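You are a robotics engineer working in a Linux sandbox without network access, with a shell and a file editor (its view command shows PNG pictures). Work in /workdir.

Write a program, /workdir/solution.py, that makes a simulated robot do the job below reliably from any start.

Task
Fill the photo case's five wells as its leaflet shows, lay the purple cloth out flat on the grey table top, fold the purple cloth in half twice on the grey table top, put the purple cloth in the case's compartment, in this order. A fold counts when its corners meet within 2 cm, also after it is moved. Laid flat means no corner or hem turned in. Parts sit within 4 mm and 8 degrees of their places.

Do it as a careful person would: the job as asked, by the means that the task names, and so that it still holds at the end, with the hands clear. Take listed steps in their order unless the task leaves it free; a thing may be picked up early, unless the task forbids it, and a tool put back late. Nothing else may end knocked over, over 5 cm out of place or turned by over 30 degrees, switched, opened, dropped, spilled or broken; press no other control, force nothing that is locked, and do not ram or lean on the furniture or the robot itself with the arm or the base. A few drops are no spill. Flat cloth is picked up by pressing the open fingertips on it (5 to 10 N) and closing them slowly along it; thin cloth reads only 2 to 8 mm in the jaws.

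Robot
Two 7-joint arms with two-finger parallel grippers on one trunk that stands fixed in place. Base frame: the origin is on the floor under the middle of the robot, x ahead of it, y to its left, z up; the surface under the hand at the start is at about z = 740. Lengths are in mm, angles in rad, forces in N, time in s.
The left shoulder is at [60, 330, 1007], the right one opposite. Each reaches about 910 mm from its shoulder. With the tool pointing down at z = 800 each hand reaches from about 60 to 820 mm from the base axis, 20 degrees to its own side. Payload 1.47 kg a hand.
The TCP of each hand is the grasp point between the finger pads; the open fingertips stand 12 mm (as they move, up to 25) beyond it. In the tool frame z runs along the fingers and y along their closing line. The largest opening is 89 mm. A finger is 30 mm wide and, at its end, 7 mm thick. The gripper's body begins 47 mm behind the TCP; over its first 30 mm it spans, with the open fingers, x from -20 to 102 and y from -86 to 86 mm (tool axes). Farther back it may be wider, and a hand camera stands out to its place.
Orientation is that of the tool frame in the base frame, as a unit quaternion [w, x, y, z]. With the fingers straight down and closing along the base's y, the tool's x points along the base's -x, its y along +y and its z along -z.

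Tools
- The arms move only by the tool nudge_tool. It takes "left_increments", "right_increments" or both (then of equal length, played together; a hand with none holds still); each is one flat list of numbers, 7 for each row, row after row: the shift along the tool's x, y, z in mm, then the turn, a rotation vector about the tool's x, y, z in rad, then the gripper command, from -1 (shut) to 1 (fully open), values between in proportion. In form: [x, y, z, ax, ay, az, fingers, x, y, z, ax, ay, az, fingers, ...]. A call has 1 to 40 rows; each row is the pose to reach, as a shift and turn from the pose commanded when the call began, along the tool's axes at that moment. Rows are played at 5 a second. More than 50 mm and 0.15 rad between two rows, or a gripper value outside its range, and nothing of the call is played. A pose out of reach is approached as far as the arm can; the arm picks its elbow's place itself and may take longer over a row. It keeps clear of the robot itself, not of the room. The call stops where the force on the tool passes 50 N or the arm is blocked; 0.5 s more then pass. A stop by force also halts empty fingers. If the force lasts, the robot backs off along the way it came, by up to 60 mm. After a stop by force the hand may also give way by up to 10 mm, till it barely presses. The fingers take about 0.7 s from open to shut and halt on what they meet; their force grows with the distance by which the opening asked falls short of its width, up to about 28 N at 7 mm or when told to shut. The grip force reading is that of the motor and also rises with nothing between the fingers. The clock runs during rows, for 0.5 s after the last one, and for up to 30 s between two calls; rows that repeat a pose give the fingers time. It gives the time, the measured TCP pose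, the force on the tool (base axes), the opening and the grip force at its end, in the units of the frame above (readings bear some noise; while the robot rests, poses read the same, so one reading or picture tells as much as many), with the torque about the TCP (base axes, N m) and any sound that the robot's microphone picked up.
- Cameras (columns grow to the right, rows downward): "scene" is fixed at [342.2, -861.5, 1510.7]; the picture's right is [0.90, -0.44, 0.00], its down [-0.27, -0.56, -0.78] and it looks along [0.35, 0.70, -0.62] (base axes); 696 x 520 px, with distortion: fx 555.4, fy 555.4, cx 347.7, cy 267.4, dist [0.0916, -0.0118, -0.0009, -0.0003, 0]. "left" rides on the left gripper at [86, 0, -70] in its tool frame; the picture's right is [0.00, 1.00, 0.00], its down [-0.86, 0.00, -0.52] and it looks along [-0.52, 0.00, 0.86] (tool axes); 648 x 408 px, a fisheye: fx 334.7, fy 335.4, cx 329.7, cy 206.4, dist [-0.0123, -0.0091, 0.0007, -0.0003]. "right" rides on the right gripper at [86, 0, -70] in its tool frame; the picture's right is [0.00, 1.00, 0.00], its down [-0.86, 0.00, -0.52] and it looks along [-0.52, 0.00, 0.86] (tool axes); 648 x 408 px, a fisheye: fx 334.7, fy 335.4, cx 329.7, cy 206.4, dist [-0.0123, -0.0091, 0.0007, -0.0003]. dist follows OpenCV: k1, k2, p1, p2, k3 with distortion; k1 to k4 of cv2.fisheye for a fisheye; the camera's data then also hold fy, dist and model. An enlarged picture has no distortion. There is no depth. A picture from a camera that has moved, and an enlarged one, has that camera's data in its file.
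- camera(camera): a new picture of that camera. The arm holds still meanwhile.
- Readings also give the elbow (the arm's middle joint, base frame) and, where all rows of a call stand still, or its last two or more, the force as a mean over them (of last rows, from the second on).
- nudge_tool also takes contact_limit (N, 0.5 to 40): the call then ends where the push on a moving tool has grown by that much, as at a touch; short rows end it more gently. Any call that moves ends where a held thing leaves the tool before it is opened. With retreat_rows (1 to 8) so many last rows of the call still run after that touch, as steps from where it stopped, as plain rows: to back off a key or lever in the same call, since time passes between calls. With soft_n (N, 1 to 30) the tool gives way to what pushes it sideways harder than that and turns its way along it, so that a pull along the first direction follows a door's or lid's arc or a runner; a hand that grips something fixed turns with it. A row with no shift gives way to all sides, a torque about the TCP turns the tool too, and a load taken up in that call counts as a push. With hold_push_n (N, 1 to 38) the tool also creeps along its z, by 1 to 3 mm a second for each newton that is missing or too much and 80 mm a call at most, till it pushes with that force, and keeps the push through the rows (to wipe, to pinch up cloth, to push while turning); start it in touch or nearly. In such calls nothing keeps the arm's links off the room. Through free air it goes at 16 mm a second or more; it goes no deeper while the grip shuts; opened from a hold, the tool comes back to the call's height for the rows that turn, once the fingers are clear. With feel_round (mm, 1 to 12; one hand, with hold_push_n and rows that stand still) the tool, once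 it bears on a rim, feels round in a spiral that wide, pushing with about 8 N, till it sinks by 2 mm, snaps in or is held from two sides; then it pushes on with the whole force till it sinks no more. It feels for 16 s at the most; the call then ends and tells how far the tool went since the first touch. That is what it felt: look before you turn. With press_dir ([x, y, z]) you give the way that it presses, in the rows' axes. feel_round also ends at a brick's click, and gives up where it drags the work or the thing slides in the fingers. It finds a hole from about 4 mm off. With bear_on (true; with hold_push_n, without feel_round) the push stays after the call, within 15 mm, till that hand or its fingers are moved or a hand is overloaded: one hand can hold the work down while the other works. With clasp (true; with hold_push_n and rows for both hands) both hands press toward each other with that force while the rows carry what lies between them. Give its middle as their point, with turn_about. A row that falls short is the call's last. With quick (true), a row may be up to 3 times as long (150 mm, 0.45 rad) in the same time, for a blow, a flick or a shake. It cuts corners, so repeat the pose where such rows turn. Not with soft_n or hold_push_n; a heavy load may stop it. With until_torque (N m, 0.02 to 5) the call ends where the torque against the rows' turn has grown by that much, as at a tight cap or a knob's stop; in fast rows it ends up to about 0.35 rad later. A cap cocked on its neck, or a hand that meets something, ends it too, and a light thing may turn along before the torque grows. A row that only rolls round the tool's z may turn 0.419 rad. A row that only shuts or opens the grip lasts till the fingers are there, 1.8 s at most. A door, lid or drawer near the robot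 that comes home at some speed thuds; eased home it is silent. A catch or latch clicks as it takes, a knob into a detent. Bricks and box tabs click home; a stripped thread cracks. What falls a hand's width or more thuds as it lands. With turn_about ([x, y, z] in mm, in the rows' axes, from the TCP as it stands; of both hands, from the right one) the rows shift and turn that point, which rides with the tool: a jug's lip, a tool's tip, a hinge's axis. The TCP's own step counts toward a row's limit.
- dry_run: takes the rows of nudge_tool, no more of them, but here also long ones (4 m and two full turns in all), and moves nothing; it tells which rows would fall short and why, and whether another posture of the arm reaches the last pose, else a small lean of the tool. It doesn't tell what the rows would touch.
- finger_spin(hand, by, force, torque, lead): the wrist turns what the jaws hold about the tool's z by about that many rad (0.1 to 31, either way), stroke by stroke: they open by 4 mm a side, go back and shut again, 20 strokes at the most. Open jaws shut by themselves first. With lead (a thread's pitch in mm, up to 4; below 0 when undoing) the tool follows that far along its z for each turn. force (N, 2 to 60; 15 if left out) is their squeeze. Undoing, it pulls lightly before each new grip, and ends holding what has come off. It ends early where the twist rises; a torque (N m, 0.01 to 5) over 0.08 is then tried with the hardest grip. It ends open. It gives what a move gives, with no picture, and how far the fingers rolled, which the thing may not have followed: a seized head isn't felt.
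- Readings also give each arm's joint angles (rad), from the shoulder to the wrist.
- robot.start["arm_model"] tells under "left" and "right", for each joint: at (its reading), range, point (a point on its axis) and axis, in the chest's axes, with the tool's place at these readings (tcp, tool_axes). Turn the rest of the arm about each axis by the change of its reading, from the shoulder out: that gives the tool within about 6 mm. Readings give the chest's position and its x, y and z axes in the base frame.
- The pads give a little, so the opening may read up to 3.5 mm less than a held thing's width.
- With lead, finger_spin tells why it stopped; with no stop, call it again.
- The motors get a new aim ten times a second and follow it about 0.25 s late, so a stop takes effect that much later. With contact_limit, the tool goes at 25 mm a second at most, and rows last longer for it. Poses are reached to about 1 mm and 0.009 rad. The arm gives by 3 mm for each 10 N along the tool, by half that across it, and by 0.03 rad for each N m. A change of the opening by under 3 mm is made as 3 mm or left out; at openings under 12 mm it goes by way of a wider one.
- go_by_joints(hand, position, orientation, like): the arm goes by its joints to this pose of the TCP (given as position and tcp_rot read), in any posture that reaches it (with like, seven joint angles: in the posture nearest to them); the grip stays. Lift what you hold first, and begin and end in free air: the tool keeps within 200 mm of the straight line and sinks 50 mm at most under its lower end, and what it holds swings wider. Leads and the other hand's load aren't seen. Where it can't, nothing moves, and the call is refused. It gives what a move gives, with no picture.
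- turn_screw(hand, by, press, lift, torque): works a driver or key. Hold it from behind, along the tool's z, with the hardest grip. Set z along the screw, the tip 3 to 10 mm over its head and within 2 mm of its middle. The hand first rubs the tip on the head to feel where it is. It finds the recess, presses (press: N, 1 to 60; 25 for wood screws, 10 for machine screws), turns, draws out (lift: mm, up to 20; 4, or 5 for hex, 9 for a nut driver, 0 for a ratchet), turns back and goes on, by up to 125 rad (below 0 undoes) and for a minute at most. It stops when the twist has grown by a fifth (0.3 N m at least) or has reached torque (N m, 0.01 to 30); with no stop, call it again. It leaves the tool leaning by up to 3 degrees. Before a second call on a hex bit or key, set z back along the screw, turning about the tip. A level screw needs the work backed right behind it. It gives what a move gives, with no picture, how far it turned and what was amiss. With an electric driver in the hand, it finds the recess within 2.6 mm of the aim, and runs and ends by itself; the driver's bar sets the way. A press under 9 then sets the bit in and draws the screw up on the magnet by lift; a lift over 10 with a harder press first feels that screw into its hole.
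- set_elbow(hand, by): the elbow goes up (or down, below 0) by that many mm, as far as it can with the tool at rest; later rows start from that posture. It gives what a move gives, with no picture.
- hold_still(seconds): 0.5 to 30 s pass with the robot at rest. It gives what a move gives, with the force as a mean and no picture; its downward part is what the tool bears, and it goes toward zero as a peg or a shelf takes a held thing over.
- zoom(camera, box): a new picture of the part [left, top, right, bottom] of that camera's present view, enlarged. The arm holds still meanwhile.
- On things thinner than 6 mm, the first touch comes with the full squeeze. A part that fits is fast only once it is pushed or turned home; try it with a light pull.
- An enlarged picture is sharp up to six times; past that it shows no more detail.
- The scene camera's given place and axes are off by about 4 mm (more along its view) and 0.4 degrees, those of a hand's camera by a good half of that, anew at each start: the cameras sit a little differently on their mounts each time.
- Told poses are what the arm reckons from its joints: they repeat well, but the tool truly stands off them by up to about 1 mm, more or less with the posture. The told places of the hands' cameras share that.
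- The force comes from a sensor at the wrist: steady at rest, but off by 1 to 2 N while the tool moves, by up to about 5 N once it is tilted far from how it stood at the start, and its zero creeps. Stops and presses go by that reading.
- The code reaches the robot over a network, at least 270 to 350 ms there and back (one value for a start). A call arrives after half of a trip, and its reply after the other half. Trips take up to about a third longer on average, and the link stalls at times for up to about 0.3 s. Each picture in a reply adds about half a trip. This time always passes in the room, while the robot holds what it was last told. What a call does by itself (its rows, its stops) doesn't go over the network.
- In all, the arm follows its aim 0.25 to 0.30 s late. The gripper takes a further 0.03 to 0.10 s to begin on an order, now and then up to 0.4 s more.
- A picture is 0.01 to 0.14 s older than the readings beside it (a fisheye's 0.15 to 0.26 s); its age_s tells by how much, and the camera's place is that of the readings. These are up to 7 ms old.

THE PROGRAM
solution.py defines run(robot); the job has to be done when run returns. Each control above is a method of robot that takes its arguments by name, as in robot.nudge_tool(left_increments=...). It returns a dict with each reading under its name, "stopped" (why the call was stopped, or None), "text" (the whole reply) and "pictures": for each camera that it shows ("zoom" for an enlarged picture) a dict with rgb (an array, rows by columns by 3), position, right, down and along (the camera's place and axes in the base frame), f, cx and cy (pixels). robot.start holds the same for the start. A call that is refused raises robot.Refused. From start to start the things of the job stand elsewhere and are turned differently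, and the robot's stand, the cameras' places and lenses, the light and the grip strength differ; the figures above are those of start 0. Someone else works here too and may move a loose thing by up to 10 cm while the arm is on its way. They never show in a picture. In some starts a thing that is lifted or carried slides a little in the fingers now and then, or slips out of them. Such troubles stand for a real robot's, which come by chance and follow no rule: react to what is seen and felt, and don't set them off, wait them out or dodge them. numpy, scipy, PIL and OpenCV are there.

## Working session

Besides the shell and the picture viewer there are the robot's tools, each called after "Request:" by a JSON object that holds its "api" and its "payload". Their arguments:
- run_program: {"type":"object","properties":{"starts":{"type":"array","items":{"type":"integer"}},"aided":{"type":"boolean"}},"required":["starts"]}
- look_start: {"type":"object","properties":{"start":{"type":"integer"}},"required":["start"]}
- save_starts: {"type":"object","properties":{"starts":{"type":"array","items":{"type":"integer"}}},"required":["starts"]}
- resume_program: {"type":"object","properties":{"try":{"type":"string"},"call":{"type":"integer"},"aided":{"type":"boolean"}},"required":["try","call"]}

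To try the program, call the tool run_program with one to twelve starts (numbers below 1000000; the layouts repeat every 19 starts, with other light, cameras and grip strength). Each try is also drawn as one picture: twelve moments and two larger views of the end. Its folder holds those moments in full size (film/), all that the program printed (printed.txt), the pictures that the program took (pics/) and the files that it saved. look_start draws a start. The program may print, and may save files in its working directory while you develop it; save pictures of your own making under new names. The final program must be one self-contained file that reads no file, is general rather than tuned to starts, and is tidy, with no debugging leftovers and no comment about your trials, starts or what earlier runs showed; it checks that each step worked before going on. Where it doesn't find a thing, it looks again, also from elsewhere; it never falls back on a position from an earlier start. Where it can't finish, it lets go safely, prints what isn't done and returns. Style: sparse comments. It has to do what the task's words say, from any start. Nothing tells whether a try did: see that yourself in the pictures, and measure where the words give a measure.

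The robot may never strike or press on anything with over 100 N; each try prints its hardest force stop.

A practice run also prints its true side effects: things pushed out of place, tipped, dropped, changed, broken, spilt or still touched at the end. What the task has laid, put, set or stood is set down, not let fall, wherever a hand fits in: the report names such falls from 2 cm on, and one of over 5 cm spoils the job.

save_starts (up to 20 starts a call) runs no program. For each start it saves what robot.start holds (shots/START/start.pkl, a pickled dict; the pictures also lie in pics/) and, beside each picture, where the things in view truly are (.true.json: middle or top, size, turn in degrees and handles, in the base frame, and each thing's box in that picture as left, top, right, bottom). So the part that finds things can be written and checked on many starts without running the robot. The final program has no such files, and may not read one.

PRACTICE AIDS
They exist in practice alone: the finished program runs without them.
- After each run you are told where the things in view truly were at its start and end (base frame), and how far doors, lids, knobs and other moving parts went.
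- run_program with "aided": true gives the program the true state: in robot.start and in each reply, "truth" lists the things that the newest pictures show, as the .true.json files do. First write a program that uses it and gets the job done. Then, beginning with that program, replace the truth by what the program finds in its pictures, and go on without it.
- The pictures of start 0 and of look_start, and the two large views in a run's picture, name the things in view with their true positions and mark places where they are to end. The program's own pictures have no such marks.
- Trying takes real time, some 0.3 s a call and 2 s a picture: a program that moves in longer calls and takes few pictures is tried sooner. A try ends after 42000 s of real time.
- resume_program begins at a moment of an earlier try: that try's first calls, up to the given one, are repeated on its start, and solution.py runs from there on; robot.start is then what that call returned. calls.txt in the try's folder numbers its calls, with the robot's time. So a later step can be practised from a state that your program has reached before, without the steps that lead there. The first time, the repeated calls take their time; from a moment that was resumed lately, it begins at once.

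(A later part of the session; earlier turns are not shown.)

View /workdir/v/s288.png

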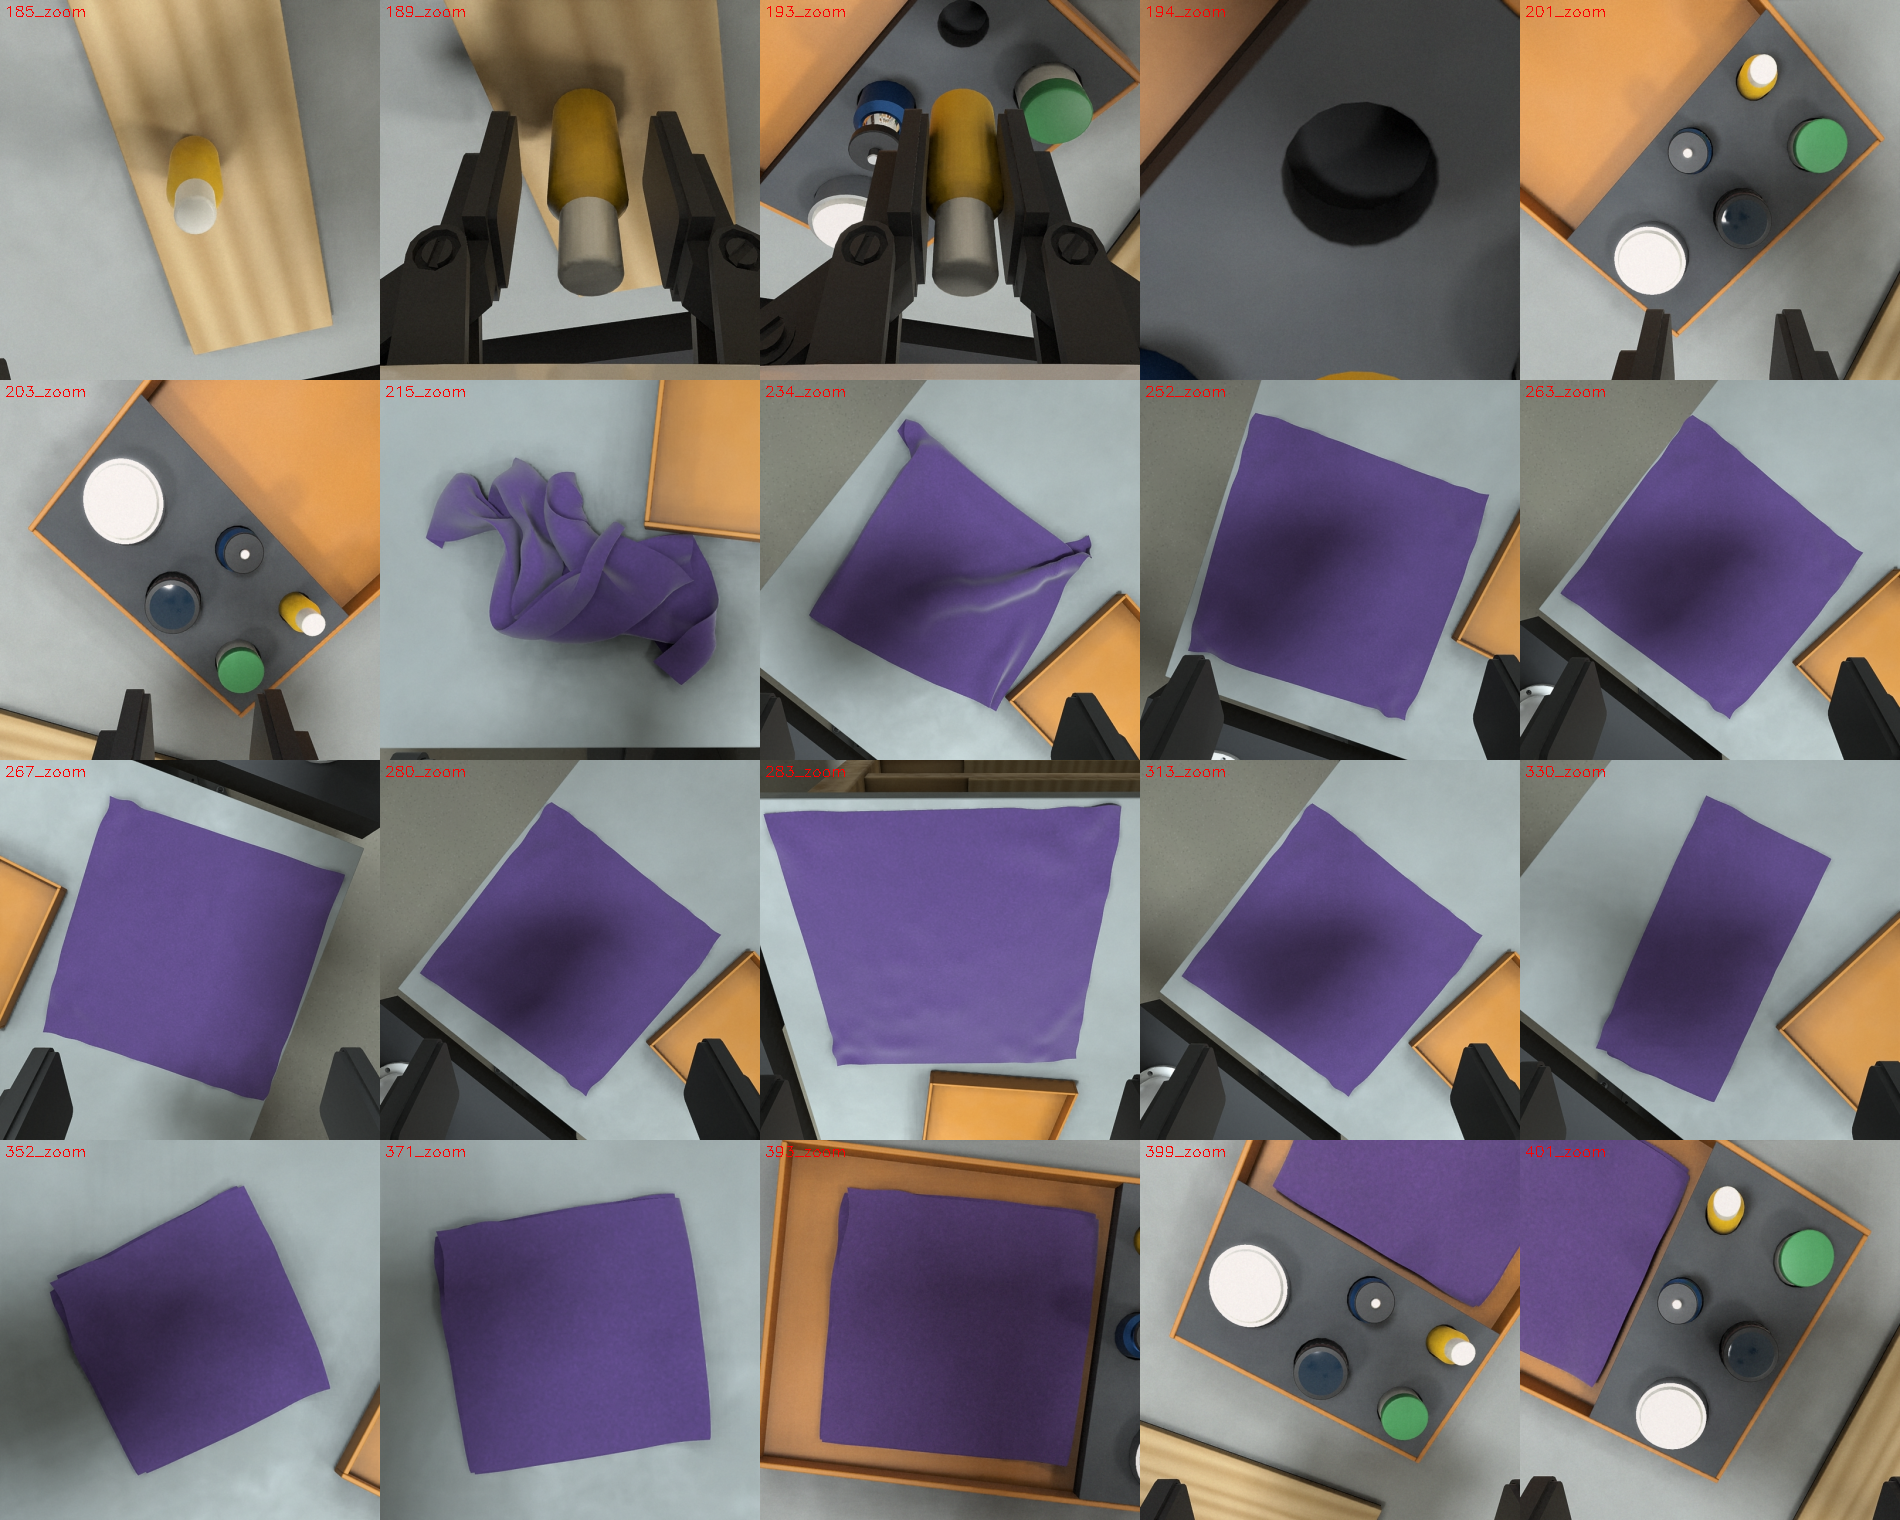

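View /workdir/runs/092_start288/pics/393_zoom.png

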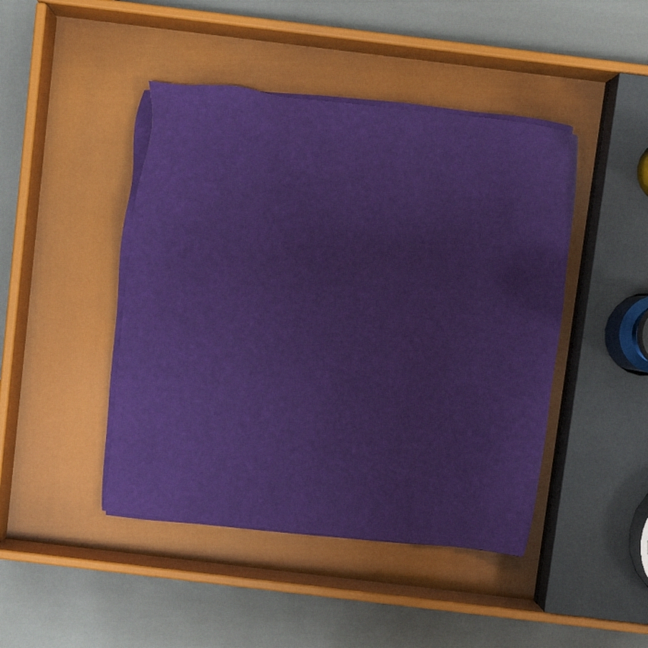

